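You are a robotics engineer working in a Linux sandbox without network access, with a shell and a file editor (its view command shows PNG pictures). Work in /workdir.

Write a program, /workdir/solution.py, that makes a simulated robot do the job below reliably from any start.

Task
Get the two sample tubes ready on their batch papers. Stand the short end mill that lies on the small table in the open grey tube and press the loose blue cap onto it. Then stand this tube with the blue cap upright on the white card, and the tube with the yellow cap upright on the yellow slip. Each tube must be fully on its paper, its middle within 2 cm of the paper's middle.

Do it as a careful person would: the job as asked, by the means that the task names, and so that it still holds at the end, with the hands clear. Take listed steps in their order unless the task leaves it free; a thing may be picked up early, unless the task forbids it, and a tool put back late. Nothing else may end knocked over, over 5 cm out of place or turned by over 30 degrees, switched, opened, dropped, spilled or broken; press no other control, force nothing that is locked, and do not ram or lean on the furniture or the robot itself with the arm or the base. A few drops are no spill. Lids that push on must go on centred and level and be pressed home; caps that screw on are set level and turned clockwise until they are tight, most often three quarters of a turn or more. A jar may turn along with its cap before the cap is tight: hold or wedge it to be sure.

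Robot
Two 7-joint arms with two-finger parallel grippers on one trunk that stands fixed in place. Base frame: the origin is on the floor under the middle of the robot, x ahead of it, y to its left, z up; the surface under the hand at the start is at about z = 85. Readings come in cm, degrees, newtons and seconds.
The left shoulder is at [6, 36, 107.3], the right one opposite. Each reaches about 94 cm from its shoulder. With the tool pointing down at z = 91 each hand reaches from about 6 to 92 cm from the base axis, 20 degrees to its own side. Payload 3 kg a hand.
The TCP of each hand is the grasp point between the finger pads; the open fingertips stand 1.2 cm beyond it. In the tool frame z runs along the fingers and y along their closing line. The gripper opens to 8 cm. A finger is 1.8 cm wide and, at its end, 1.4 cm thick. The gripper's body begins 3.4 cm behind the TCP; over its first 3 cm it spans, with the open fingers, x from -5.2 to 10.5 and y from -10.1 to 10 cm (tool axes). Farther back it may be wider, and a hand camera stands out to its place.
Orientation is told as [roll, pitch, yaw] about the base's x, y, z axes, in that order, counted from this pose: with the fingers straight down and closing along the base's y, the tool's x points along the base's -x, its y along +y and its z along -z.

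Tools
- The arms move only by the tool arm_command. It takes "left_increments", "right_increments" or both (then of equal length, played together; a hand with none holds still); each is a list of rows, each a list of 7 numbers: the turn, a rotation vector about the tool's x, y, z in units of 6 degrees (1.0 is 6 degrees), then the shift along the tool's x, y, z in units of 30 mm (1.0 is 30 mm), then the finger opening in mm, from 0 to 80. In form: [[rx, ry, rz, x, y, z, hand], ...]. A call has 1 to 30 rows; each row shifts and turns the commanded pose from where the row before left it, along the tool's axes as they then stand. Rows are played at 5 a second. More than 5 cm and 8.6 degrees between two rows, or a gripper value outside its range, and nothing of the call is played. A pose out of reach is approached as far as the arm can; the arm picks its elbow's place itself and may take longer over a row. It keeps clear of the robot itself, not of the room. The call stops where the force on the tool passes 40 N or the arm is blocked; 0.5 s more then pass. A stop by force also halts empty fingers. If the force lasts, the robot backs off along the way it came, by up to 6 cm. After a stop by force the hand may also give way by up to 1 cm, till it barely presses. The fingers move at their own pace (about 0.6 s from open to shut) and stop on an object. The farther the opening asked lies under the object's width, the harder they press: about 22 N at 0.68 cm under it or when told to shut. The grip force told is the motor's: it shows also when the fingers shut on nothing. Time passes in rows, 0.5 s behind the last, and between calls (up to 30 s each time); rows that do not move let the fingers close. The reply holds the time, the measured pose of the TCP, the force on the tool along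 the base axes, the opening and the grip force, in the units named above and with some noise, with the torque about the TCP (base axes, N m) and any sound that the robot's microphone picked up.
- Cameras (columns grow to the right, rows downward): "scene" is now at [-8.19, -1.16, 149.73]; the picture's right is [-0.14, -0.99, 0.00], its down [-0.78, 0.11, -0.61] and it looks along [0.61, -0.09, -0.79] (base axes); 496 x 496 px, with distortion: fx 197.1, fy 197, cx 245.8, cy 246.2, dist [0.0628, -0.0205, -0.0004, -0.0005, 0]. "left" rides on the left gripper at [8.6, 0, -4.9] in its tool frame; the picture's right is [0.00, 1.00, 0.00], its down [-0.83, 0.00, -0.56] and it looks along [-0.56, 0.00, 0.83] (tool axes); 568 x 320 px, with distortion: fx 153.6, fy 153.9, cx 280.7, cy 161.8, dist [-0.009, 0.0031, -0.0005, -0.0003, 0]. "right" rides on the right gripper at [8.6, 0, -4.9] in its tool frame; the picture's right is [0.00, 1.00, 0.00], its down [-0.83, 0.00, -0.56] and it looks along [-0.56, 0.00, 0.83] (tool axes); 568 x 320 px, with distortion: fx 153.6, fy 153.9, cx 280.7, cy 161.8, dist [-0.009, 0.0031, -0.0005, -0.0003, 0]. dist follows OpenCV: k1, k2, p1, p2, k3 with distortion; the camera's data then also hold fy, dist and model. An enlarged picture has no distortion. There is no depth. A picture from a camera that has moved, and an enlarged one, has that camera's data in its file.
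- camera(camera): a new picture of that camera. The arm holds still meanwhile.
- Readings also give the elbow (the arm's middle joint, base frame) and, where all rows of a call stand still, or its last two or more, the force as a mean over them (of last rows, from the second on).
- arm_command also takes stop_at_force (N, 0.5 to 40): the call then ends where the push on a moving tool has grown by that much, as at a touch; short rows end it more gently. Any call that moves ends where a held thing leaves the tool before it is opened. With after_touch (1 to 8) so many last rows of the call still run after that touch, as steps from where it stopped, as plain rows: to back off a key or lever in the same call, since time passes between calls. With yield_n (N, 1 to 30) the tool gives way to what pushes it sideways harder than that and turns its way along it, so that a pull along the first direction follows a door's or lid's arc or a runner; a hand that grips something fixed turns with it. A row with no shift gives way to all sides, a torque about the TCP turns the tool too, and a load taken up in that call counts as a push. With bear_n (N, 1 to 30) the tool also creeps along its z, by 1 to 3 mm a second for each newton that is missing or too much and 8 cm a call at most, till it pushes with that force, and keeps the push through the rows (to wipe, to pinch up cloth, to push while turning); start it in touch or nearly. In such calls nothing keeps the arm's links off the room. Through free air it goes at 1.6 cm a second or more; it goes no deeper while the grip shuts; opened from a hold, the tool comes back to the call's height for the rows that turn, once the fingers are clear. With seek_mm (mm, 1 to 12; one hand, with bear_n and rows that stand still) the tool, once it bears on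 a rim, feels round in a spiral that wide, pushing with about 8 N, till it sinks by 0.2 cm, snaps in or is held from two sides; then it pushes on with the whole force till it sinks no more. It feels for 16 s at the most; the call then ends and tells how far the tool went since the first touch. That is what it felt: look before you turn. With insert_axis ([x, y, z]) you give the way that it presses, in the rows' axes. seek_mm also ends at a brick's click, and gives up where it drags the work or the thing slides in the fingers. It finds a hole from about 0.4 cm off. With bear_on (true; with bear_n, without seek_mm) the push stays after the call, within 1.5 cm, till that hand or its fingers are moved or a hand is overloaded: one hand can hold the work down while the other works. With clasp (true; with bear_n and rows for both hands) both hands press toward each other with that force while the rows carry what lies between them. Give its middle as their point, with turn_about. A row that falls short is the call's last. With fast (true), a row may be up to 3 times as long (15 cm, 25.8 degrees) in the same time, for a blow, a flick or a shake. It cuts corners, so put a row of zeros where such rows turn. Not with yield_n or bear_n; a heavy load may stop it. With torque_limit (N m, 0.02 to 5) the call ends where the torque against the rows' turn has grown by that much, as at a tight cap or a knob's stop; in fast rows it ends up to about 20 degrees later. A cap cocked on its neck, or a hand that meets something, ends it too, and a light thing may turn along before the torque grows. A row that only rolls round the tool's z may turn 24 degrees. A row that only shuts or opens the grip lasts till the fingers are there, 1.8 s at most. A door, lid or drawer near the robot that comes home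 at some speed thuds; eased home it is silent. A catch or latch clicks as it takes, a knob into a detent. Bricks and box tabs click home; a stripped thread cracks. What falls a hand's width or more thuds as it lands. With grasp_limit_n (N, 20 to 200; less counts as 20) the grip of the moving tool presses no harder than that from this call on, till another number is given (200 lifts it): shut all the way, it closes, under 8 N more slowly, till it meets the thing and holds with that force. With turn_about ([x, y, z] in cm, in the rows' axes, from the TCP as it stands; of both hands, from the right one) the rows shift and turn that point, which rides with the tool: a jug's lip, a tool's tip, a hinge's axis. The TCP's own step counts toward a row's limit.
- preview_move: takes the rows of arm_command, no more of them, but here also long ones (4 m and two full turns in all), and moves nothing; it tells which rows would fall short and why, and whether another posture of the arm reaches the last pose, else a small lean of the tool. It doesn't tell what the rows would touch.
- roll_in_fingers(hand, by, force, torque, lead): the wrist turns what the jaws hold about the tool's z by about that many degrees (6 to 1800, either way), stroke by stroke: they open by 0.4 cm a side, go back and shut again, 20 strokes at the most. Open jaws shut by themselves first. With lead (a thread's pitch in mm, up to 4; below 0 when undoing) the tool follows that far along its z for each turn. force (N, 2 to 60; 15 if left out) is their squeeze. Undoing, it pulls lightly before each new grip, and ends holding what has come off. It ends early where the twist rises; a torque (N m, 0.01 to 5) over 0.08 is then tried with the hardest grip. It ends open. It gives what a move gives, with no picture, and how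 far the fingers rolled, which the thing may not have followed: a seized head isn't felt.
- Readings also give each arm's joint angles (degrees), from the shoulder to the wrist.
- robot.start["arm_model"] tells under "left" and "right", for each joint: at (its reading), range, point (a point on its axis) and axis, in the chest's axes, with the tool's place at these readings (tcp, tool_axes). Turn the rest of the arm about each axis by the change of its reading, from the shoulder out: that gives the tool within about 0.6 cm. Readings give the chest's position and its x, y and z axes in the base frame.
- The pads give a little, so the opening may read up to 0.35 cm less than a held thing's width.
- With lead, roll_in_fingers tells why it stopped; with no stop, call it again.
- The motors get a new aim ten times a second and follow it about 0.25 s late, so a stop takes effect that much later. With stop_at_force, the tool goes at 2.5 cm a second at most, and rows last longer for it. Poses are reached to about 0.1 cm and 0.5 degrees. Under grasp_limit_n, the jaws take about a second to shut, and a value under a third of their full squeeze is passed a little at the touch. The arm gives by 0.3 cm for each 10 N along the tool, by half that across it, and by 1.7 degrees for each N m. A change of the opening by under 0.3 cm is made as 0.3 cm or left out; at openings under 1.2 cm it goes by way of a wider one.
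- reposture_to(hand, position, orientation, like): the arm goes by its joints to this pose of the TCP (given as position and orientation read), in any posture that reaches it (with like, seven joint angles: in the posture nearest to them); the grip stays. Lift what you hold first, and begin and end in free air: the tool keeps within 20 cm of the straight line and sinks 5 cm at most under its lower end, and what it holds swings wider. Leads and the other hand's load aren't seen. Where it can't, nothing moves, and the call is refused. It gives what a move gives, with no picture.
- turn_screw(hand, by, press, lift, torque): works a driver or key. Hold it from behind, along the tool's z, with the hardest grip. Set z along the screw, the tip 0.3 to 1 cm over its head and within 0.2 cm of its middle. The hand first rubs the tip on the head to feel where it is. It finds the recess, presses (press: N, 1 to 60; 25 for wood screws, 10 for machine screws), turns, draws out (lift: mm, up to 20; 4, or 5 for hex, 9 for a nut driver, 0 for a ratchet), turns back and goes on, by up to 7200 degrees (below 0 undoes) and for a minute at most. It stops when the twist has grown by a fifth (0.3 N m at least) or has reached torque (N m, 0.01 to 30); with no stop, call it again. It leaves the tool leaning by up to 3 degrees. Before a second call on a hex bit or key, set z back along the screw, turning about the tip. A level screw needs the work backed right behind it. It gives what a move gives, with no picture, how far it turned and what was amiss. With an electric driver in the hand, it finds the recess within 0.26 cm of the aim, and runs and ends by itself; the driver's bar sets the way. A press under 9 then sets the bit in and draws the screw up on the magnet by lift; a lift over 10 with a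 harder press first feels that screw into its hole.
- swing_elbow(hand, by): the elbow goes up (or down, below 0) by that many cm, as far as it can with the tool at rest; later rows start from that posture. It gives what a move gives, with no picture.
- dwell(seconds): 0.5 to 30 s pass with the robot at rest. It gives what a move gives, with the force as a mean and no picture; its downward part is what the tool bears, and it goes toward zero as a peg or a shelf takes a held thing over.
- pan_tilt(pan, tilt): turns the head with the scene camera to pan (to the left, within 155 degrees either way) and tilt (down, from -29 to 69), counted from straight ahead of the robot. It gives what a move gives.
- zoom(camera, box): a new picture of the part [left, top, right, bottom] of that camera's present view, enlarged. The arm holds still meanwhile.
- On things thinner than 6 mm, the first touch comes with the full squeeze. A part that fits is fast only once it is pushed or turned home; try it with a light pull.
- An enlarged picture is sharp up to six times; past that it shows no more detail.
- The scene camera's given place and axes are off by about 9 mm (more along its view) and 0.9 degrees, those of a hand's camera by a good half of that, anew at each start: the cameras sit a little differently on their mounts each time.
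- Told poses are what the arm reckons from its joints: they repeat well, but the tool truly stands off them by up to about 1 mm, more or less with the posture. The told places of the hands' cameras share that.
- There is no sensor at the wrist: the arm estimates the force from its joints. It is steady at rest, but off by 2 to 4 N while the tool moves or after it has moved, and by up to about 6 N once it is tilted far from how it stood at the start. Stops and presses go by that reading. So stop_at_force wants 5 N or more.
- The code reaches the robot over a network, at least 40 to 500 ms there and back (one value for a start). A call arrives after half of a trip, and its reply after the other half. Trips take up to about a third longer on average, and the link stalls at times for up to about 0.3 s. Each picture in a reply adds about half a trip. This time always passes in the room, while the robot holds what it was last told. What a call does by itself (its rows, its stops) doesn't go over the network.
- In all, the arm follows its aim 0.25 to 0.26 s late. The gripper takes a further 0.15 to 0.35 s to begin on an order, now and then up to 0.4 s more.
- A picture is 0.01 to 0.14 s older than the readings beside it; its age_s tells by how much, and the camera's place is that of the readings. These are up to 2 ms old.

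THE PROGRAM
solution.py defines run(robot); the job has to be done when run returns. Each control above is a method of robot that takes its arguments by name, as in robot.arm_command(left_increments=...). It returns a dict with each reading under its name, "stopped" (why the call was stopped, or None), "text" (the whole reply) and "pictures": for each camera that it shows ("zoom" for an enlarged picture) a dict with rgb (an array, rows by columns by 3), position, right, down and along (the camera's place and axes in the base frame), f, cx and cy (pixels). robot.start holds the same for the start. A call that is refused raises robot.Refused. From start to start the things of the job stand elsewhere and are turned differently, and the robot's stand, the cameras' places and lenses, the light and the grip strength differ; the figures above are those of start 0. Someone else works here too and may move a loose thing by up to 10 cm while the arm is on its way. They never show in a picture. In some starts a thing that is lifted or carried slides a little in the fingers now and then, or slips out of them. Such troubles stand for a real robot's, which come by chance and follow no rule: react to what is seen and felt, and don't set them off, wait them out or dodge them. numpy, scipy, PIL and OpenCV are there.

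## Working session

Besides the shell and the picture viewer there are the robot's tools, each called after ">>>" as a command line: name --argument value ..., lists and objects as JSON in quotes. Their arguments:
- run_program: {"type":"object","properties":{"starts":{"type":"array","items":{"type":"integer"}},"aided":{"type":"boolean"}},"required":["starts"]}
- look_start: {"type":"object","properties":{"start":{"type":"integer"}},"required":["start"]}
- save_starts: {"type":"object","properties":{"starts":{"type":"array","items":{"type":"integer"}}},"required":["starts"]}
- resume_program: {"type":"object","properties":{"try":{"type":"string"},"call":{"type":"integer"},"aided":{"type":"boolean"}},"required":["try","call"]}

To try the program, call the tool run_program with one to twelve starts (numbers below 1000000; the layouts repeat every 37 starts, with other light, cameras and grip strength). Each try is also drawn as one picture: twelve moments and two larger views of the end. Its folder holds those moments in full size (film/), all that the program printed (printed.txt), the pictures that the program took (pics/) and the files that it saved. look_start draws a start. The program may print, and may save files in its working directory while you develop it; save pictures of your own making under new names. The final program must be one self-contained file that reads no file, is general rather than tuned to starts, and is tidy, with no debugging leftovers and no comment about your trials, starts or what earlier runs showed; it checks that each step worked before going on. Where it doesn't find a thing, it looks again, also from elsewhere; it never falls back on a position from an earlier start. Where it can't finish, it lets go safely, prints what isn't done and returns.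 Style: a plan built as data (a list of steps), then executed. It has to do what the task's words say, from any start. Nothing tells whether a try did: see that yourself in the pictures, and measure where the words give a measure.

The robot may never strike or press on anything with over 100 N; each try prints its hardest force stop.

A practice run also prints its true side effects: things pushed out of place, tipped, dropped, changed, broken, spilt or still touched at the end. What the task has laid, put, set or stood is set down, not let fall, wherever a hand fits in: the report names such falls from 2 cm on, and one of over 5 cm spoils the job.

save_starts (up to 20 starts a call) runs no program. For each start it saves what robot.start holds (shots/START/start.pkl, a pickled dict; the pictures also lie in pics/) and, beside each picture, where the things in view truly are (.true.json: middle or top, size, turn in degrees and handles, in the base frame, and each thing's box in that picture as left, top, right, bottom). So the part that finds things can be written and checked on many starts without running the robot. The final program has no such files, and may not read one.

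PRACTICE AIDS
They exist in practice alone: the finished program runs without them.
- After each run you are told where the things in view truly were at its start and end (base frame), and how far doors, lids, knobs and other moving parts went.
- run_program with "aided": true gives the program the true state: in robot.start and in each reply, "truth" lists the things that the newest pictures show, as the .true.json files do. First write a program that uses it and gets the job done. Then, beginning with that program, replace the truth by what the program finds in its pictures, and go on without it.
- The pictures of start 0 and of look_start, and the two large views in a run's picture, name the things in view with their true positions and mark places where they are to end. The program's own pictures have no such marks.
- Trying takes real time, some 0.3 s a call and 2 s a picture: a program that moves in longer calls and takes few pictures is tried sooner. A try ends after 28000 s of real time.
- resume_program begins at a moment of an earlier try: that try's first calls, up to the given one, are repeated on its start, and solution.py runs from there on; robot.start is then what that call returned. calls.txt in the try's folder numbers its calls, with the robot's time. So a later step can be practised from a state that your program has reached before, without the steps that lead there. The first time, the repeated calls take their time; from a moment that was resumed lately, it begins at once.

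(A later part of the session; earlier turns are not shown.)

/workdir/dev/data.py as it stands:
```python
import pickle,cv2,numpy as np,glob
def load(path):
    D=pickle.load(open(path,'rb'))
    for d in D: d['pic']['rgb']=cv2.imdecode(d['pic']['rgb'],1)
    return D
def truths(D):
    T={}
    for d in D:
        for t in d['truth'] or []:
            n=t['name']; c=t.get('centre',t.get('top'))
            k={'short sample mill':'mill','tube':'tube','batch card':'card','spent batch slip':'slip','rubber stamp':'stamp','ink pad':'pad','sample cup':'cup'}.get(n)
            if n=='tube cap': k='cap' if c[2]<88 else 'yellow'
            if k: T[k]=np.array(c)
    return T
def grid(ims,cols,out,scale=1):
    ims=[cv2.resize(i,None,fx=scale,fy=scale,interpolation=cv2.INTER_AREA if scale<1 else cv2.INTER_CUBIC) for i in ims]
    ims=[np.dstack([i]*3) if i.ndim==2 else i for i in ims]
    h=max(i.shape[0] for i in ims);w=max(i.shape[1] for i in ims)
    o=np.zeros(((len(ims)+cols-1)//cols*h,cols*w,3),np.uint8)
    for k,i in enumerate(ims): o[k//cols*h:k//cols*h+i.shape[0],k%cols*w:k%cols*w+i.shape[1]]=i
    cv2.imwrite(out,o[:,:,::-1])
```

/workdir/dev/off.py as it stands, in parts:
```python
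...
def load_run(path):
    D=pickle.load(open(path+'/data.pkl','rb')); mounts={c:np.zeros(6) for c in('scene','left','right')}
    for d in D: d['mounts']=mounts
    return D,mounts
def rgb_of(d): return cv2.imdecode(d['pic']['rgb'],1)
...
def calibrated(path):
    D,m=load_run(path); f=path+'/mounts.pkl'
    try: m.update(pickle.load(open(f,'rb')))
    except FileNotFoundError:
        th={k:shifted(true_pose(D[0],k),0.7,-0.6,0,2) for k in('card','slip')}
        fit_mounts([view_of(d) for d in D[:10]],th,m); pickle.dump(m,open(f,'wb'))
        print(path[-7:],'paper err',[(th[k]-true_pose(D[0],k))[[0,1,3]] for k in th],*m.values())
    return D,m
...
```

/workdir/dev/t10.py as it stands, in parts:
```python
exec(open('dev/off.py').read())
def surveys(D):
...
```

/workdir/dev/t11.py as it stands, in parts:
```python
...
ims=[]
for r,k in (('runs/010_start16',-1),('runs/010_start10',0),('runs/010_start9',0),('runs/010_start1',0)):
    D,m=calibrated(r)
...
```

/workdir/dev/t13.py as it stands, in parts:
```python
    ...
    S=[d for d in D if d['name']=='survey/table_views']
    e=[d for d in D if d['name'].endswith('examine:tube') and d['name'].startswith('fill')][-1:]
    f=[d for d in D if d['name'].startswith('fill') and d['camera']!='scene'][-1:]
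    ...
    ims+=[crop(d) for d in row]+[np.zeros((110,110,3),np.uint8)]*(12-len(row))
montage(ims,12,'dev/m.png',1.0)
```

```bash
cd /workdir && for s in 2 8 13; do echo == $s; grep -B2 -E "^.{14} +[a-z].*left the tool" runs/012_start$s/log.txt | grep -v "^--" | dev/sq 190; done
```

```text
== 2
[108 147.5] stand_back l [48.53 -2.32 104.49] [-0. 21. 52.] F [0.5, -1.0, -1.0] w 0.88 38.9 e29 mill[50.7 0.4 102.5]t71
[109 150.5] stand_back l [50.69 -0.57 97.89] [-0. -0. 8.] F [1.6, -0.8, -1.4] w 0.88 39.0 e26 mill[54.6 0. 97.2]t92
[110 151.8] stand_back l [51.95 0.44 97.87] [-0. -0. -17.] F [0.7, 0.0, -0.7] w 0.0 31.1 e27 ['heard: thud', 'row 4: the held thing left the tool] mill[56.7 -0.6 85.5]t90
[160 220.2] fill/take:mill l [52.64 0.02 88.8] [0. 0. -7.] F [3.1, -1.6, 0.0] w 0.88 38.9 e24 mill[56.7 -0.5 88.]t90
[161 220.2] FIT check_hold:mill sup 0.86 moved [0.08 0.05 -0.03 0. 0.42] err [-0.05 0.08 -0.01] tilt 90
[162 221.5] fill l [52.6 -0.04 95.85] [-0. -0. -7.] F [1.7, 0.4, -2.5] w 0.0 26.4 e26 ['row 4: the held thing left the tool] mill[56.8 -0.3 85.5]t90
== 8
[68 86.5] fill/take:mill l [60.26 7.14 88.68] [-0. 0. -180.] F [-0.7, -1.0, -1.5] w 0.91 22.2 e24 mill[56.4 7.1 88.]t90
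[69 86.5] FIT check_hold:mill sup 0.50 moved [-0.38 0.07 -0.03 0. 0.36] err [-0.46 0.1 -0.12] tilt 90
[70 88.3] fill l [59.85 6.83 97.98] [-0. 0. -167.] F [-0.6, -0.6, -0.2] w 0.0 17.1 e27 ['heard: thud', 'row 6: the held thing left the tool] mill[53.5 6.4 85.6]t89
[119 155.0] fill/take:mill l [57.34 6.65 86.24] [-0. 0. -177.] F [0.2, -1.2, -1.0] w 3.01 0.0 e24 
[120 156.4] fill/take:mill l [57.3 6.72 86.25] [0. 0. -177.] F [-0.2, -1.3, -0.4] w 0.9 22.3 e24 
[121 157.9] fill/take:mill l [57.3 6.77 88.73] [0. 0. -177.] F [0.0, -0.4, -1.4] w 0.0 17.3 e25 ['row 5: the held thing left the tool] mill[53.5 5.9 85.5]t90
[149 195.7] FIT check_hold:mill sup 0.55 moved [-0.91 0.04 -0.15 0. 2.23] err [-1.17 0.08 -0.19] tilt 90
[150 198.8] fill l [54.31 1.7 97.91] [-0. 0. -124.] F [0.1, -1.1, -1.3] w 0.9 21.8 e26 mill[52.3 -1.4 97.2]t90
[151 200.1] fill l [52.79 -0.55 97.93] [0. 0. -93.] F [0.3, -0.9, 0.5] w 0.0 17.1 e25 ['heard: thud', 'row 5: the held thing left the tool] mill[51.8 -5.3 86.1]t82
== 13
[98 178.7] fill/take:mill l [60.18 -2.92 88.79] [-0. 0. -179.] F [0.5, -0.6, -0.6] w 0.9 35.1 e20 mill[56.4 -3. 88.]t90
[99 178.7] FIT check_hold:mill sup 0.54 moved [-0.06 0.04 -0.04 0. 0.56] err [-0.21 0.07 0.07] tilt 90
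[100 181.1] fill l [60.22 -2.93 95.78] [0. -0. -179.] F [0.2, -0.8, -0.4] w 0.0 27.1 e22 ['row 4: the held thing left the tool] mill[55.6 -3.1 85.5]t90
[169 323.9] FIT check_hold:mill sup 0.54 moved [-0.14 -0.03 -0.05 0. 0.72] err [-0.27 -0.02 -0.04] tilt 90
[170 328.1] fill l [56.83 -4.98 97.91] [0. -0. -124.] F [-0.8, 0.3, -2.0] w 0.9 35.3 e22 mill[54.7 -8.2 97.1]t90
[171 330.7] fill l [53.93 -7.24 97.9] [-0. -0. -64.] F [-0.7, -0.6, 0.3] w 0.0 26.4 e20 ['heard: thud', 'row 9: the held thing left the tool] mill[56.1 -12.2 85.8]t86
[263 511.5] fill/take:mill l [54.62 -8.49 88.78] [-0. 0. -73.] F [-0.8, 0.2, 0.4] w 0.9 35.2 e19 ['stops so far: 2, the hardest at 40 N'] mill[55.9 -12.4 87.9]t90
[264 511.5] FIT check_hold:mill sup 0.72 moved [-0.03 -0.24 -0.05 0. 0.72] err [-0.15 -0.04 0.03] tilt 90
[265 515.3] fill l [57.61 -10.04 97.84] [-0. 0. -40.] F [-0.8, 0.5, -0.2] w 0.0 26.3 e20 ['heard: thud', 'stops so far: 2, the hardest at 40 N', 'row 9: the held thing left the tool] mill[62
[315 607.3] fill/take:mill l [59.43 -11.77 88.78] [0. 0. -47.] F [0.1, 0.6, 0.2] w 0.9 34.8 e18 ['stops so far: 2, the hardest at 40 N'] mill[62.3 -14.7 88.]t90
[316 607.3] FIT check_hold:mill sup 0.76 moved [0.06 -0.13 -0.03 0. 0.48] err [-0.13 -0.07 -0.04] tilt 90
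[317 610.1] fill l [58.62 -11.75 97.93] [-0. 0. -40.] F [-1.3, 1.8, -1.2] w 0.0 27.3 e19 ['stops so far: 2, the hardest at 40 N', 'row 6: the held thing left the tool] mill[57.7 -9.1 85.5]t9
```

```bash
cd /workdir && cat > dev/t15.py <<'EOF'
exec(open('dev/off.py').read())
ims=[]
for r,ns in (('012_start13',(135,231)),('012_start2',(105,)),('012_start19',(49,142)),('012_start0',(187,)),('012_start10',(335,)),('012_start12',range(55,85))):
    D,m=calibrated('runs/'+r)
    for n in ns:
        for d in [d for d in D if d['n']==n or (n==49 and abs(d['n']-n)<3 and 'examine:tube' in d['name'])]:
            if r.endswith('12') and 'fill/check' not in d['name']: continue
            im=rgb_of(d).copy(); cv2.putText(im,f"{r[-2:]} {d['n']} {d['name'][-20:]}",(3,14),0,0.5,(255,255,0),1); ims.append(im)
for r in ('010_start2','010_start5','010_start9','010_start16'):
    D,m=load_run('runs/'+r); ims+=[cv2.resize(rgb_of(d),(320,320),interpolation=cv2.INTER_AREA) for d in D if d['name']=='fill' and d['camera']=='scene'][:1]
montage(ims,4,'dev/m.png',0.8)
EOF
python3 dev/t15.py >/dev/null; grep -E "FIT (examine:tube|check)" runs/012_start19/log.txt | head -4 | dev/sq; grep -E "FIT check_hold:mill" runs/012_start2/log.txt | head -2 | dev/sq
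```

```text
[44 65.0] FIT check_hold:mill sup 0.51 moved [-0.85 -0.11 -0.06 0. 0.87] err [-1.1 -0.09 -0.06] tilt 90
[49 76.7] FIT examine:tube sup 0.82 moved [0.28 -1.09 0. 0. 0.] err [0.3 -0.61 0.] tilt 0
[52 81.5] FIT check_hold:mill sup 0.76 moved [-0.05 0.05 -0.13 0. 0.8] err [-0.05 0. -1.22] tilt 0
[87 146.3] FIT check_hold:mill sup 0.60 moved [0.06 -0.1 -0.01 0. 0.16] err [-0.8 -0.19 0.07] tilt 90
[97 126.7] FIT check_hold:mill sup 0.68 moved [-0.13 0.23 -0.34 0. 5.05] err [-0.07 0.26 -0.32] tilt 90
[105 141.6] FIT check_hold:mill sup 0.74 moved [0.07 0.19 -0.42 0. -3.32] err [-0.09 -0.12 -0.45] tilt 0
```

View /workdir/dev/m.png

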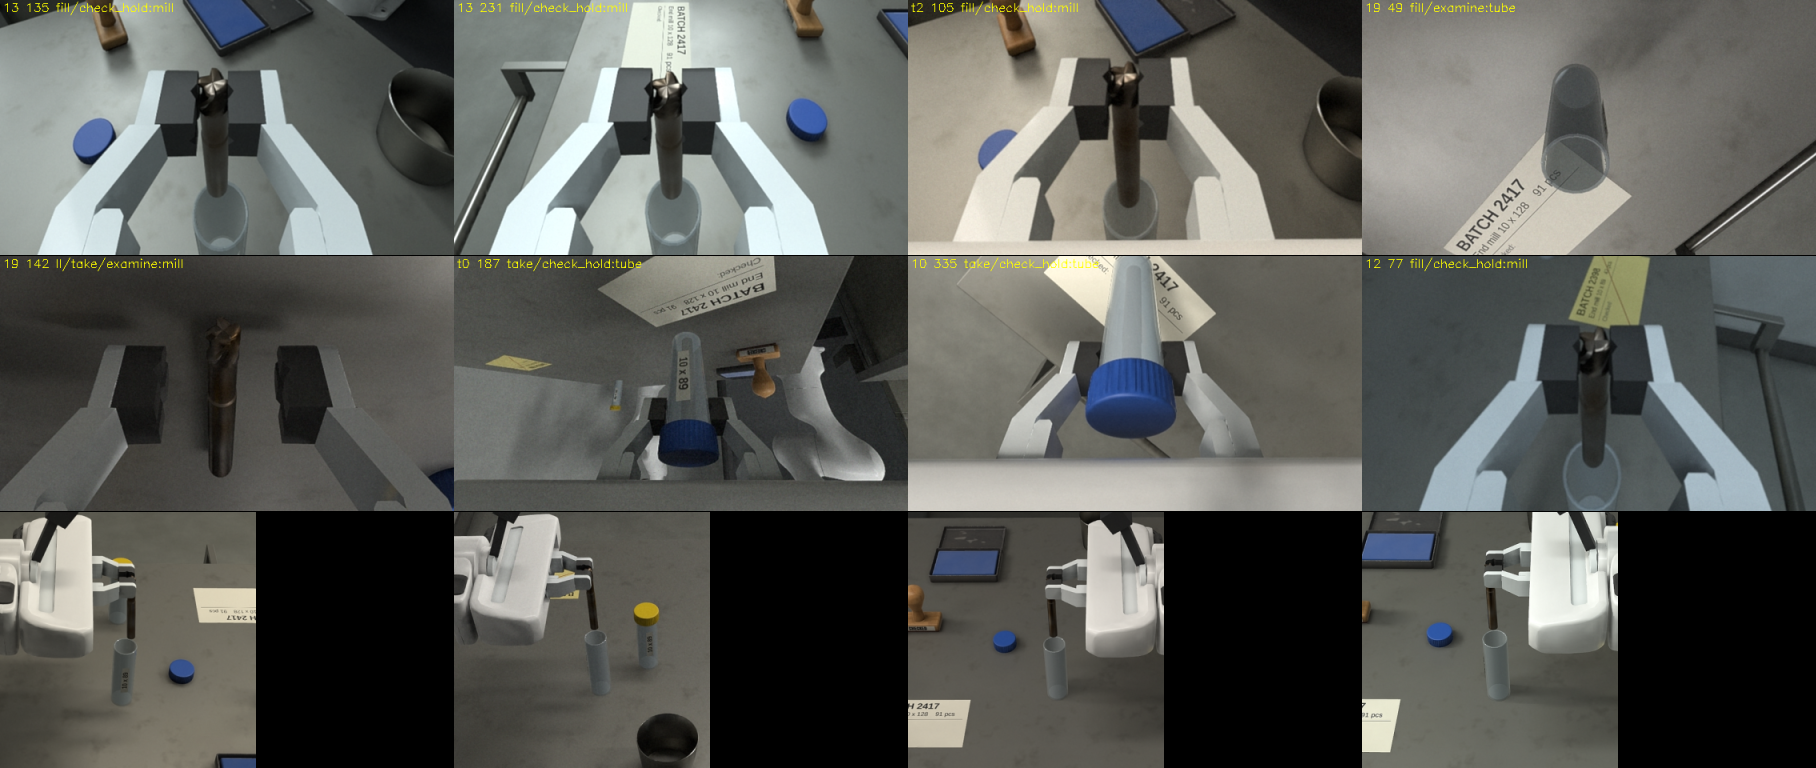

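```bash
cd /workdir && wc -l src/*.py dev/*.py && cat src/a_base.py src/b_arms.py
```

```text
  129 src/a_base.py
  112 src/b_arms.py
   64 src/c_vision.py
  173 src/c_vision2.py
  160 src/c_vision3.py
  193 src/d_plan.py
  349 src/e_job.py
   23 dev/aided.py
    7 dev/build.py
   21 dev/data.py
   82 dev/hooks.py
   14 dev/layouts.py
   40 dev/lib0.py
   17 dev/mont.py
   33 dev/off.py
   10 dev/show.py
   10 dev/sum.py
   21 dev/t1.py
   24 dev/t10.py
    9 dev/t11.py
    8 dev/t12.py
   17 dev/t13.py
   12 dev/t14.py
   11 dev/t15.py
   27 dev/t2.py
   14 dev/t3.py
   14 dev/t4.py
   27 dev/t5.py
    4 dev/t6.py
   30 dev/t7.py
   10 dev/t8.py
   22 dev/t9.py
   29 dev/watch.py
 1716 total
"""Put the end mill in the grey tube, cap it, and stand both tubes on their batch papers.

Lengths are in cm and angles in degrees, in the base frame. A pose, of a hand or of a
thing, is the array (x, y, z, yaw, pitch). At pitch 0 a hand points down and a thing
stands upright; a lying thing has pitch -90, and its yaw leads from its top to its foot.
"""
from dataclasses import dataclass
from functools import lru_cache, partial
from itertools import product
from typing import Callable

import cv2
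import numpy as np
from scipy import ndimage
from scipy.optimize import least_squares
from scipy.spatial.transform import Rotation

TABLE = 85.0
SIDE = {"left": 1, "right": -1}
OTHER = {"left": "right", "right": "left"}

TABLE_DEPTH, TABLE_WIDTH = 55.0, 70.0
TUBE_RADIUS, TUBE_HEIGHT = 1.4, 9.4
CAP_RADIUS, CAP_HEIGHT, CAP_ROOF = 1.625, 1.4, 0.3
MILL_RADIUS, MILL_LENGTH = 0.5, 8.9
PAPER_LENGTH, PAPER_WIDTH = 12.7, 7.62
RIM = TABLE + TUBE_HEIGHT
CAP_ON_TUBE = TUBE_HEIGHT / 2 + CAP_ROOF - CAP_HEIGHT / 2
FINGERTIP = 1.2
CLEAR = RIM + 4.5  # a hand that points down passes over everything at this height
HIGH = RIM + 10.1  # and at this one also on its side, or with a tube
PAPERS = ("card", "slip")


class Setback(Exception):
    """A move or a check went wrong; the step is taken up again after a new look."""


# ---------------------------------------------------------------- geometry

def pose_of(x, y, z, yaw=0.0, pitch=0.0):
    return np.array([x, y, z, yaw, pitch], float)


def shifted(pose, x=0.0, y=0.0, z=0.0, yaw=0.0, pitch=0.0):
    return pose + pose_of(x, y, z, yaw, pitch)


def at_height(pose, z):
    return shifted(pose, z=z - pose[2])


def axes(pose):
    """The pose's x, y and z axes, as columns."""
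    yaw, pitch = np.radians(pose[3:])
    cy, sy, cp, sp = np.cos(yaw), np.sin(yaw), np.cos(pitch), np.sin(pitch)
    return np.array([[-cy * cp, -sy, -cy * sp], [-sy * cp, cy, -sy * sp], [sp, 0.0, -cp]])


def placed(points, pose):
    return points @ axes(pose).T + pose[:3]


def apart(a, b):
    """The level distance between two places."""
    return float(np.hypot(a[0] - b[0], a[1] - b[1]))


def wrapped(angle):
    return (angle + 180.0) % 360.0 - 180.0


def lies(pose):
    return abs(pose[4]) > 45


def end_for_end(pose):
    return shifted(pose, yaw=180)


def block(x, y, z, spacing):
    spans = [np.linspace(low, high, int((high - low) / spacing) + 2) for low, high in (x, y, z)]
    return np.stack(np.meshgrid(*spans), -1).reshape(-1, 3)


def inside(places, pose, length, width):
    """How far the places lie within a rectangle on the table; below 0 outside it."""
    local = np.abs((places - pose[:2]) @ axes(pose)[:2, :2])
    return ([length / 2, width / 2] - local).min(axis=-1)


def posts(things, without=()):
    """Whatever rises from the table, as upright cylinders (x, y, radius, top)."""
    found = []
    for name, pose in things.items():
        if name in without or name in ("table", *PAPERS):
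            continue
        if name == "pad":
            middles, radius, height = placed(block((-4, 4), (-2.3, 2.3), (0, 0), 4.7), pose), 4.0, 1.6
        elif name in ("cup", "stamp"):
            middles, radius, height = [pose], 3.8, 6.0 if name == "cup" else 7.8
        elif name == "cap":
            middles, radius, height = [pose], 1.8, 2 * (pose[2] - TABLE)
        else:
            radius = MILL_RADIUS + 0.3 if name == "mill" else CAP_RADIUS
            middles = placed(np.outer(np.linspace(-4, 4, 5) if lies(pose) else [0], [0, 0, 1]), pose)
            height = 2 * radius if lies(pose) else TUBE_HEIGHT + CAP_ROOF
        found += [(x, y, radius, TABLE + height) for x, y, *_ in middles]
    return np.array(found or [(0, 0, 0, 0)], float)


@dataclass
class Hold:
    """How a thing sits in a hand: its middle in the tool frame, and its pitch against the tool."""
    offset: np.ndarray
    pitch: float

    @classmethod
    def between(cls, tool, thing):
        return cls(axes(tool).T @ (thing[:3] - tool[:3]), thing[4] - tool[4])

    def thing(self, tool):
        return pose_of(*placed(self.offset, tool), tool[3], tool[4] + self.pitch)

    def tool(self, thing, yaw):
        turned = pose_of(0, 0, 0, yaw, thing[4] - self.pitch)
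        return shifted(turned, *(thing[:3] - axes(turned) @ self.offset))


# ---------------------------------------------------------------- arms

def tool_frame(reply, hand):
    turn = Rotation.from_euler("xyz", reply[f"{hand}_orientation"], degrees=True)
    return np.array(reply[f"{hand}_position"], float), turn.as_matrix() @ np.diag([-1.0, 1.0, -1.0])


class Arms:
    """Leads the hands through poses and keeps track of where they were sent."""

    def __init__(self, robot):
        self.robot = robot
        self.reply = robot.start
        self.opening = dict.fromkeys(SIDE, 8.0)
        self.pose, self.frame = {}, {}
        for hand in SIDE:
            self._start_from_reading(hand)

    def measured(self, hand):
        position, turn = tool_frame(self.reply, hand)
        middle = -55.0 * SIDE[hand]
        yaw = middle + wrapped(np.degrees(np.arctan2(-turn[0, 1], turn[1, 1])) - middle)
        return pose_of(*position, yaw, np.degrees(np.arctan2(turn[2, 0], -turn[2, 2])))

    def width(self, hand):
        return self.reply[f"{hand}_width"]

    def push(self, hand):
        return self.reply[f"{hand}_contact_force"][2]

    def _start_from_reading(self, hand):
        self.pose[hand], self.frame[hand] = self.measured(hand), tool_frame(self.reply, hand)

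    def _rows(self, hand, path, step, turn_step):
        rows, last = [], self.pose[hand]
        position, turn = self.frame[hand]
        for goal in path:
            change = goal - last
            count = int(max(np.linalg.norm(change[:3]) / step, np.linalg.norm(change[3:]) / turn_step)) + 1
            for part in np.arange(1, count + 1) / count:
                pose = last + part * change
                spin = np.degrees(Rotation.from_matrix(turn.T @ axes(pose)).as_rotvec())
                shift = turn.T @ (pose[:3] - position)
                rows.append([*(spin / 6).tolist(), *(shift / 3).tolist(), 10 * self.opening[hand]])
                position, turn = pose[:3], axes(pose)
            last = goal
        return rows

    def _play(self, paths, step, **limits):
        """Plays the paths together and tells whether the hands failed to get to the end."""
        rows = {hand: self._rows(hand, path, step, 7.0) for hand, path in paths.items()}
        count = max(map(len, rows.values())) + 1
        for hand, own in rows.items():
            own += [[0.0] * 6 + [10 * self.opening[hand]]] * (count - len(own))
        size = int(min(30, 32 / step))
        for first in range(0, count, size):
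            self._keep_elbows_in(paths)
            batch = {f"{hand}_increments": own[first:first + size] for hand, own in rows.items()}
            self.reply = self.robot.arm_command(**batch, **limits)
            if self.reply["stopped"] or "out of reach" in self.reply["text"]:
                for hand in paths:
                    self._start_from_reading(hand)
                return True
        for hand, path in paths.items():
            self._arrive(hand, path[-1])
        return False

    def _keep_elbows_in(self, hands):
        """An elbow that has drifted outward is raised, which brings it away from the walls."""
        for hand in hands:
            if SIDE[hand] * self.reply[f"{hand}_elbow"][1] > 41 and self.measured(hand)[2] > RIM + 2:
                self.reply = self.robot.swing_elbow(hand=hand, by=20)

    def _arrive(self, hand, pose):
        """Half of what a free hand is off its aim is made good in its next move."""
        position, turn = tool_frame(self.reply, hand) if self.push(hand) < 6 else (pose[:3], axes(pose))
        self.pose[hand] = pose
        self.frame[hand] = (pose[:3] + position) / 2, Rotation.from_matrix([axes(pose), turn]).mean().as_matrix()

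    def move(self, hand, *path, step=3.0):
        if self._play({hand: path}, step):
            raise Setback(self.reply["stopped"] or "a hand fell short of its aim")

    def feel(self, hand, goal, force=7.0, step=0.5):
        """Goes slowly to the goal and tells whether something was met before it."""
        return self._play({hand: [goal]}, step, stop_at_force=force)

    def grip(self, hand, opening):
        self.opening[hand] = opening
        self.reply = self.robot.arm_command(**{f"{hand}_increments": [[0.0] * 6 + [10 * opening]] * 2})

    def route(self, hand, goal):
        """The path to the goal that passes over everything on the table."""
        here = self.pose[hand]
        if np.allclose(here, goal, atol=0.3):
            return [goal]
        return [at_height(here, max(here[2], CLEAR)), at_height(goal, max(goal[2], CLEAR)), goal]

    def travel(self, goals):
        """Brings the hands as near to their goals as they can come."""
        self._play({hand: self.route(hand, goal) for hand, goal in goals.items()}, 4.0)
        if self.reply["stopped"]:
            raise Setback(self.reply["stopped"])

    def can_follow(self, hand, path):
        rows = self._rows(hand, path, 40.0, 45.0)[:30]
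        try:
            return "fall short" not in self.robot.preview_move(**{f"{hand}_increments": rows})["text"]
        except self.robot.Refused:
            return False
```

```bash
cd /workdir && cat src/c_vision.py src/c_vision2.py
```

```text
# ---------------------------------------------------------------- pictures

def shades(rgb):
    """Lightness, blueness and greenness on a log scale, so that steps don't depend on the light."""
    logs = np.log(np.asarray(rgb, np.float32) + 8)
    return logs @ np.float32([[1 / 3, -1, -0.5], [1 / 3, 0, 1], [1 / 3, 1, -0.5]])


class View:
    """An enlarged picture, its shades counted from its background, with its camera's place and axes."""

    def __init__(self, camera, picture, carrier, mounts):
        self.camera, self.carrier, self.mounts = camera, carrier, mounts
        self.shades = shades(picture["rgb"])
        self.size = columns, rows = np.array(self.shades.shape[1::-1])
        self.shades -= np.median(self.shades[rows // 6:-rows // 6:3, columns // 6:-columns // 6:3], axis=(0, 1))
        self.position = np.array(picture["position"], float)
        self.axes = np.column_stack([picture[key] for key in ("right", "down", "along")])
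        self.focal, self.middle = picture["f"], np.array([picture["cx"], picture["cy"]])

    def frame(self):
        """The camera's place and axes, corrected by what is known of its mount."""
        error = self.mounts[self.camera]
        turn = cv2.Rodrigues(self.carrier @ np.radians(error[3:]))[0]
        return self.position + self.carrier @ error[:3], turn @ self.axes

    def project(self, points):
        position, turn = self.frame()
        local = (points - position) @ turn
        return self.middle + self.focal * local[..., :2] / np.maximum(local[..., 2:], 0.1)

    def holds(self, pixels, margin=2):
        return np.all((pixels > margin) & (pixels < self.size - 1 - margin), axis=-1)

    def scale(self, place):
        """Pixels for each cm at a place."""
        return self.focal / max((place[:3] - self.position) @ self.axes[:, 2], 1.0)


class Eyes:
    """Takes enlarged pictures of given places."""

    def __init__(self, robot):
        self.robot = robot
        self.mounts = {camera: np.zeros(6) for camera in ("scene", *SIDE)}
        self.wide = {hand: robot.start["pictures"][hand] for hand in SIDE}
        robot.pan_tilt(pan=0, tilt=45)
        self.wide["scene"] = robot.camera(camera="scene")["pictures"]["scene"]

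    def view(self, camera, points, reply):
        """A picture that just holds the points; the reply tells where the hands are."""
        turn = np.eye(3)
        if camera in SIDE:
            (now, turn), (then, first_turn) = tool_frame(reply, camera), tool_frame(self.robot.start, camera)
            points = (points - now) @ turn @ first_turn.T + then
        wide = View(camera, self.wide[camera], np.eye(3), {camera: np.zeros(6)})
        pixels, size = wide.project(points), wide.size - 1
        low, high = np.clip(pixels.min(axis=0), 0, size), np.clip(pixels.max(axis=0), 0, size)
        span = size * np.clip(((high - low) / size).max(), 1 / 6, 1)
        low = np.clip((low + high - span) / 2, 0, size - span)
        box = [int(value) for value in (*low, *(low + span))]
        return View(camera, self.robot.zoom(camera=camera, box=box)["pictures"]["zoom"], turn, self.mounts)


# ---------------------------------------------------------------- measuring things by their outlines

def cylinder(radius, height, bevel=0.0):
    rings = ((radius - bevel, -height / 2), (radius, bevel - height / 2), (radius, height / 2))
    angles = np.linspace(0, 2 * np.pi, 48, endpoint=False)
    return np.array([(size * np.cos(a), size * np.sin(a), z) for size, z in rings for a in angles])


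# A part is a convex body in the thing's own frame (z leads from top to foot), with the weights
# that its edge gives to steps in lightness, blueness, greenness and lightness of either sign.
SHEET = np.array(list(product((-0.5, 0.5), (-0.5, 0.5), (-0.05,)))) * [PAPER_LENGTH, PAPER_WIDTH, 1]
GREY, BLUE, YELLOW = (0, 5, 0, 3.5), (0, 1.8, -0.2, 0.6), (0, -1.4, 0.5, 0.6)
BODY = cylinder(TUBE_RADIUS, TUBE_HEIGHT), GREY
LID = cylinder(CAP_RADIUS, CAP_HEIGHT, 0.08)
PARTS = {
    "card": [(SHEET, (3, 0, 0, 0))],
    "slip": [(SHEET, (1.5, -2.5, 1, 0))],
    "mill": [(cylinder(MILL_RADIUS, MILL_LENGTH, 0.15), (0, -1.5, 0, 3))],
    "cap": [(LID, BLUE)],
    "tube": [BODY],
    "capped": [(LID - [0, 0, CAP_ON_TUBE], BLUE), BODY],
    "yellow": [(LID - [0, 0, CAP_ON_TUBE], YELLOW), BODY],
}


def extent(shape, pose, margin):
    """The corners of a box round a thing."""
    half = np.abs(np.vstack([corners for corners, _ in PARTS[shape]])).max(axis=0) + margin
    return placed(np.array(list(product((-1, 1), repeat=3))) * half, pose)


@dataclass
class Outline:
    """Points along a thing's outline in a view, in the thing's frame, with their normals in the view."""
    view: View
    points: np.ndarray
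    normals: np.ndarray
    weights: np.ndarray

    @classmethod
    def of(cls, view, shape, pose):
        points, normals, weights, in_front = [], [], [], []
        for corners, look in PARTS[shape]:
            pixels = view.project(placed(corners, pose)).astype(np.float32)
            ring = cv2.convexHull(pixels, returnPoints=False)[:, 0]
            ring = np.append(ring, ring[0])
            sides = np.diff(pixels[ring], axis=0)
            run = np.append(0, np.cumsum(np.linalg.norm(sides, axis=1)))
            for place in (np.arange(80) + 0.5) / 80 * run[-1]:
                k = np.searchsorted(run, place) - 1
                length = run[k + 1] - run[k]
                point = corners[ring[k]] + (place - run[k]) / length * (corners[ring[k + 1]] - corners[ring[k]])
                pixel = pixels[ring[k]] + (place - run[k]) / length * sides[k]
                if view.holds(pixel) and all(cv2.pointPolygonTest(hull, pixel.tolist(), True) < -3 for hull in in_front):
                    points.append(point)
                    normals.append(sides[k, ::-1] * [1, -1] / length)
                    weights.append(look)
            in_front.append(pixels[ring])
        return cls(view, np.reshape(points, (-1, 3)), np.reshape(normals, (-1, 2)), np.reshape(weights, (-1, 4)))

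    def reach(self, pose):
        """Where each point lies along its normal, in pixels, with the thing at this pose."""
        return np.sum(self.view.project(placed(self.points, pose)) * self.normals, axis=1)

    def edge_strengths(self, pose, half, blur):
        """How much like the thing's edge the view is, at each pixel up to half along each normal."""
        margin = int(3 * blur) + 1
        out, along = np.arange(-half - margin, half + margin + 1), np.linspace(-3, 3, 5)
        normals, tangents = self.normals[:, None, None], self.normals[:, None, None, ::-1] * [1, -1]
        where = self.view.project(placed(self.points, pose))[:, None, None]
        where = np.float32(where + out[:, None, None] * normals + along[:, None] * tangents)
        strips = cv2.remap(self.view.shades, where.reshape(len(where), -1, 2), None, cv2.INTER_LINEAR,
                           borderMode=cv2.BORDER_REPLICATE).reshape(*where.shape[:3], 3).mean(axis=2)
        steps = -3 * blur * ndimage.gaussian_filter1d(strips, blur, axis=1, order=1)[:, margin:-margin]
        steps = np.concatenate([steps, np.abs(steps[..., :1])], axis=-1)
        return np.maximum(np.einsum("nkc,nc->nk", steps, self.weights), 0)

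    def trace(self, pose, within):
        """Finds the edge near each point; returns its place along the normal and the trust in it."""
        half = int(max(3, within * self.view.scale(pose)))
        strengths = self.edge_strengths(pose, half, 1.3)
        best = strengths.argmax(axis=1)
        inner = np.clip(best, 1, 2 * half - 1)
        before, peak, after = (strengths[np.arange(len(best)), inner + k] for k in (-1, 0, 1))
        fraction = np.clip((after - before) / (2 * (2 * peak - before - after) + 1e-6), -0.5, 0.5)
        trust = np.where(best == inner, np.clip(2 * peak - 0.3, 0, 1), 0)
        return self.reach(pose) + inner + fraction - half, trust


def outlines(views, shape, pose):
    return [line for line in (Outline.of(view, shape, pose) for view in views) if len(line.points) >= 25]


def search_pose(views, shape, pose, freedoms):
    """The pose within the freedoms (changes of pose, each at its full size) whose outline has most edge."""
    for share in (1.0, 0.3):
        grid = np.array(list(product(np.linspace(-share, share, 15), repeat=len(freedoms))))
        scores = -0.02 * np.sum(grid ** 2, axis=1)
        for line in outlines(views, shape, pose):
            rates = np.array([line.reach(pose + 0.05 * way) - line.reach(pose) for way in freedoms]) / 0.05
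            moves = grid @ rates
            half, blur = int(np.abs(moves).max()) + 1, max(1.3, share * np.abs(rates).max() / 14)
            edges = np.tanh(line.edge_strengths(pose, half, blur))
            scores += edges[np.arange(len(edges)), np.rint(moves).astype(int) + half].mean(axis=1)
        pose = pose + grid[scores.argmax()] @ freedoms
    return pose


def softened(misses, trust):
    """Misses in pixels, weighted so that stray edges count little."""
    return trust * np.sign(misses) * np.sqrt(np.log1p(misses ** 2))


def fit_pose(views, shape, pose, freedoms):
    """Returns the pose that fits the edges best and the share of the outline that bears it out."""
    freedoms = np.array(freedoms, float)
    pose, support = search_pose(views, shape, pose, freedoms), 0.0
    for _ in range(2):
        traced = [(line, *line.trace(pose, 0.1)) for line in outlines(views, shape, pose)]
        if not traced:
            break

        def misfit(amounts):
            moved = pose + amounts @ freedoms
            return np.concatenate([amounts, *(softened(line.reach(moved) - at, trust) for line, at, trust in traced)])

        pose = pose + least_squares(misfit, np.zeros(len(freedoms))).x @ freedoms
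        support = min(np.mean(trust * (np.abs(line.reach(pose) - at) < 1.8)) for line, at, trust in traced)
    return pose, support


def on_table(shape, pose, reach):
    """The freedoms of a thing that rests on the table."""
    freedoms = [pose_of(reach, 0, 0), pose_of(0, reach, 0)]
    return freedoms + [pose_of(0, 0, 0, 8)] if lies(pose) or shape in PAPERS else freedoms


def in_fingers(tool, pose):
    """The freedoms of a held thing: to slide, to pivot on the pads, and to seem a little off centre."""
    across = axes(tool)[:, 1]
    swing = np.radians(12) * np.cross(across, pose[:3] - placed(np.array([0, 0, 0.6]), tool))
    return [pose_of(*axes(pose)[:, 2]), pose_of(*swing, 0, 12), pose_of(*0.3 * across)]


def fit_mounts(views, things, mounts):
    """Corrects the cameras' mounts so that all views agree on where the papers lie."""
    sizes = np.concatenate([np.repeat((0.9, 0.9) if camera == "scene" else (0.5, 0.5), 3) for camera in mounts])
    values = np.zeros(len(sizes) + 6)

    def adopt(values):
        for k, camera in enumerate(mounts):
            mounts[camera] = values[6 * k:6 * k + 6]
        return {name: shifted(things[name], x, y, yaw=yaw) for name, (x, y, yaw) in zip(PAPERS, values[-6:].reshape(2, 3))}

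    for doubt, within in ((1.0, 0.3), (0.2, 0.15)):
        poses, traced = adopt(values), []
        for view, name in product(views, PAPERS):
            reach = doubt * (6.0 if view.camera == "scene" else 2.5)
            pose, _ = fit_pose([view], name, poses[name], on_table(name, poses[name], reach))
            for line in outlines([view], name, pose):
                at, trust = line.trace(pose, within)
                if trust.mean() > 0.5:
                    traced.append((name, line, at, trust))

        def misfit(values):
            poses = adopt(values)
            misses = [softened(line.reach(poses[name]) - at, trust) for name, line, at, trust in traced]
            return np.concatenate([values[:-6] / sizes, *misses])

        values = least_squares(misfit, values).x
    things.update(adopt(values))
```

```bash
cd /workdir && cat src/c_vision3.py
```

```text
# ---------------------------------------------------------------- finding things on the table

CELL = 0.25
CELLS = np.stack(np.meshgrid(np.arange(12, 100, CELL), np.arange(-54, 54, CELL), indexing="ij"), -1)


def ramp(value, low, high):
    return np.clip((value - low) / (high - low), 0, 1)


def against_surroundings(picture, width):
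    coarse = cv2.medianBlur(np.uint8(np.clip(80 * picture + 128, 0, 255)), min(int(width) // 2 * 2 + 1, 251))
    return np.moveaxis(picture - (np.float32(coarse) - 128) / 80, -1, 0)


def materials(view):
    """How much each pixel looks like each material, from 0 to 1."""
    picture = cv2.GaussianBlur(view.shades, (0, 0), 0.7)
    light, blue, green = np.moveaxis(picture, -1, 0)
    scale = view.focal * view.axes[2, 2] / (TABLE - view.position[2])
    wide, fine = against_surroundings(picture, 24 * scale), against_surroundings(picture, 3.5 * scale)
    return {
        "edge": ramp(scale * ndimage.gaussian_gradient_magnitude(light, 0.35 * scale), 0.03, 0.12),
        "white": ramp(wide[0], 0.05, 0.35) * ramp(blue, -0.25, -0.12),
        "straw": ramp(blue, -0.15, -0.3) * ramp(green, 0.06, 0.11),
        "yellow": ramp(blue, -0.45, -0.75) * ramp(green, 0.15, 0.25),
        "orange": ramp(blue, -0.25, -0.45) * ramp(green, 0.16, 0.1),
        "blue": ramp(blue, 0.25, 0.5),
        "grey": ramp(blue, 0.04, 0.11) * ramp(blue, 0.5, 0.35),
        "dim": ramp(light, -0.05, -0.25) * ramp(blue, 0.35, 0.2),
        "dark": ramp(light, -0.2, -0.6) * ramp(blue, 0.0, -0.03),
        "streak": ramp(np.abs(fine[0]) - 2 * fine[1], 0.05, 0.3) * ramp(blue, -0.01, -0.08) * ramp(green, 0.11, 0.07),
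    }


@dataclass
class Patch:
    """A level patch of a material that a thing shows, its length along the thing's yaw."""
    material: str
    height: float
    length: float
    width: float
    ahead: float = 0.0
    weight: float = 1.0

    def stencil(self, yaw):
        """Weights over the cells round the thing: the patch counts for it and a rim round that against."""
        half = int((np.hypot(self.length, self.width) / 2 + abs(self.ahead) + 2) / CELL)
        span = np.arange(-half, half + 1) * CELL
        x, y = np.meshgrid(span, span, indexing="ij")
        along = x * np.cos(np.radians(yaw)) + y * np.sin(np.radians(yaw)) - self.ahead
        across = y * np.cos(np.radians(yaw)) - x * np.sin(np.radians(yaw))
        if self.length == self.width:
            outside = np.hypot(along, across) - self.width / 2
        else:
            outside = np.maximum(np.abs(along) - self.length / 2, np.abs(across) - self.width / 2)
        inner, rim = ramp(outside, 0.1, -0.2), ramp(np.abs(outside - 0.9), 0.7, 0.4)
        return self.weight * np.float32(inner / inner.sum() - rim / rim.sum())


@dataclass
class Look:
    """How a thing shows in one way of resting: its patches, the height of its middle and its pitch."""
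    patches: list
    height: float
    yaws: range = range(1)
    pitch: float = 0.0


WALL = [Patch("grey", height, 2.4, 2.4) for height in (1.5, 4.5, 7.0)]
HALF_TURN, FULL_TURN = range(0, 180, 10), range(0, 360, 15)
LOOKS = {
    "table": [Look([Patch("edge", 0, TABLE_DEPTH - 1.8, TABLE_WIDTH - 1.8, weight=-1)], 0, range(-20, 21, 5))],
    "card": [Look([Patch("white", 0, PAPER_LENGTH, PAPER_WIDTH)], 0, HALF_TURN)],
    "slip": [Look([Patch("straw", 0, PAPER_LENGTH, PAPER_WIDTH)], 0, HALF_TURN)],
    "pad": [Look([Patch("blue", 1.2, 6.2, 10, 3.6), Patch("dim", 0.5, 7, 11, -3.6)], 0.8, FULL_TURN)],
    "stamp": [Look([Patch("orange", height, 3, 3) for height in (1.5, 6.0)], 3.9)],
    "cup": [Look([Patch("dark", height, 7, 7, weight=1.5) for height in (2.0, 5.0)], 3.0)],
    "yellow": [Look([Patch("yellow", 9.2, 3.2, 3.2)] * 2 + WALL, TUBE_HEIGHT / 2)],
    "tube": [Look([Patch("blue", 9.2, 3.2, 3.2)] * 2 + WALL, TUBE_HEIGHT / 2), Look(WALL, TUBE_HEIGHT / 2)],
    "cap": [Look([Patch("blue", 0.9, 3.2, 3.2)], CAP_HEIGHT / 2)],
    "mill": [Look([Patch("streak", MILL_RADIUS, MILL_LENGTH, 2 * MILL_RADIUS)], MILL_RADIUS, HALF_TURN, -90.0)],
}


class Overview:
    """The views of a survey, laid over each other as if seen from straight above."""

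    def __init__(self, views):
        self.views, self.materials = views, [materials(view) for view in views]

    def layer(self, patch):
        """For each cell, how well the cameras that see it agree on the patch's material at its height."""
        points = np.dstack([CELLS, np.full(CELLS.shape[:2], TABLE + patch.height)])
        seen = {}
        for view, found in zip(self.views, self.materials):
            values = cv2.remap(found[patch.material], np.float32(view.project(points)), None, cv2.INTER_LINEAR,
                               borderValue=np.nan)
            seen[view.camera] = np.fmax(values, seen.get(view.camera, np.nan))
        stack = np.ma.masked_invalid(list(seen.values()))
        return np.float32((0.7 * stack.mean(axis=0) + 0.3 * stack.min(axis=0)).filled(0))

    def find(self, shape, allowed):
        """The best pose for a thing among the allowed cells, and how well it matches, up to 1."""
        found = []
        for look in LOOKS[shape]:
            layers = [self.layer(patch) for patch in look.patches]
            for yaw in look.yaws:
                match = allowed * np.mean([cv2.filter2D(layer, -1, patch.stencil(yaw), borderType=cv2.BORDER_CONSTANT)
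                                           for layer, patch in zip(layers, look.patches)], axis=0)
                cell = np.unravel_index(match.argmax(), match.shape)
                found.append((pose_of(*CELLS[cell], TABLE + look.height, yaw, look.pitch), match[cell]))
        return max(found, key=lambda candidate: candidate[1])


def open_cells(things):
    """The cells of the table that none of the things takes up."""
    allowed = inside(CELLS, things["table"], TABLE_DEPTH, TABLE_WIDTH) > 1
    for x, y, radius, _ in posts(things):
        allowed &= np.linalg.norm(CELLS - [x, y], axis=-1) > radius + 0.5
    return allowed


def samples(views, points):
    """The shades at the points, from each view that holds them all."""
    pixels = [(view, view.project(points)) for view in views]
    return [cv2.remap(view.shades, np.float32(at)[None], None, cv2.INTER_LINEAR)[0]
            for view, at in pixels if view.holds(at).all()]


def content(views, tube):
    """What shows at the grey tube's mouth: the blue cap, the brown end of the mill, or nothing."""
    points = block((-1, 1), (-1, 1), (0, 0), 0.1)
    mouths = samples(views, placed(points[np.hypot(*points.T[:2]) < 1] + [0, 0, 0.4 - TUBE_HEIGHT / 2], tube))
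    if not mouths:
        raise Setback("the mouth of the grey tube is not in view")
    if np.median([np.median(mouth[:, 1]) for mouth in mouths]) > 0.4:
        return "cap"
    spots = [np.ptp(np.percentile(mouth @ [0, 1, 2], (8, 80))) for mouth in mouths]
    return "mill" if np.median(spots) > 0.16 else None


def flutes_on_top(views, mill):
    """The mill's pose with its fluted end, which is the browner one, counted as its top."""
    points = block((-0.25, 0.25), (-0.25, 0.25), (-4, 4), 0.25)
    bluer_foot = sum(along[:, 1] @ np.sign(points[:, 2]) for along in samples(views, placed(points, mill)))
    return mill if bluer_foot >= 0 else end_for_end(mill)


def find_things(views, names):
    """Looks for the things in turn, each on the table and where none of the earlier ones is."""
    overview = Overview(views)
    things = {"table": overview.find("table", True)[0]}
    for name in names:
        pose, match = overview.find(name, open_cells(things))
        if match > 0.32:
            things[name] = pose
    return things
```

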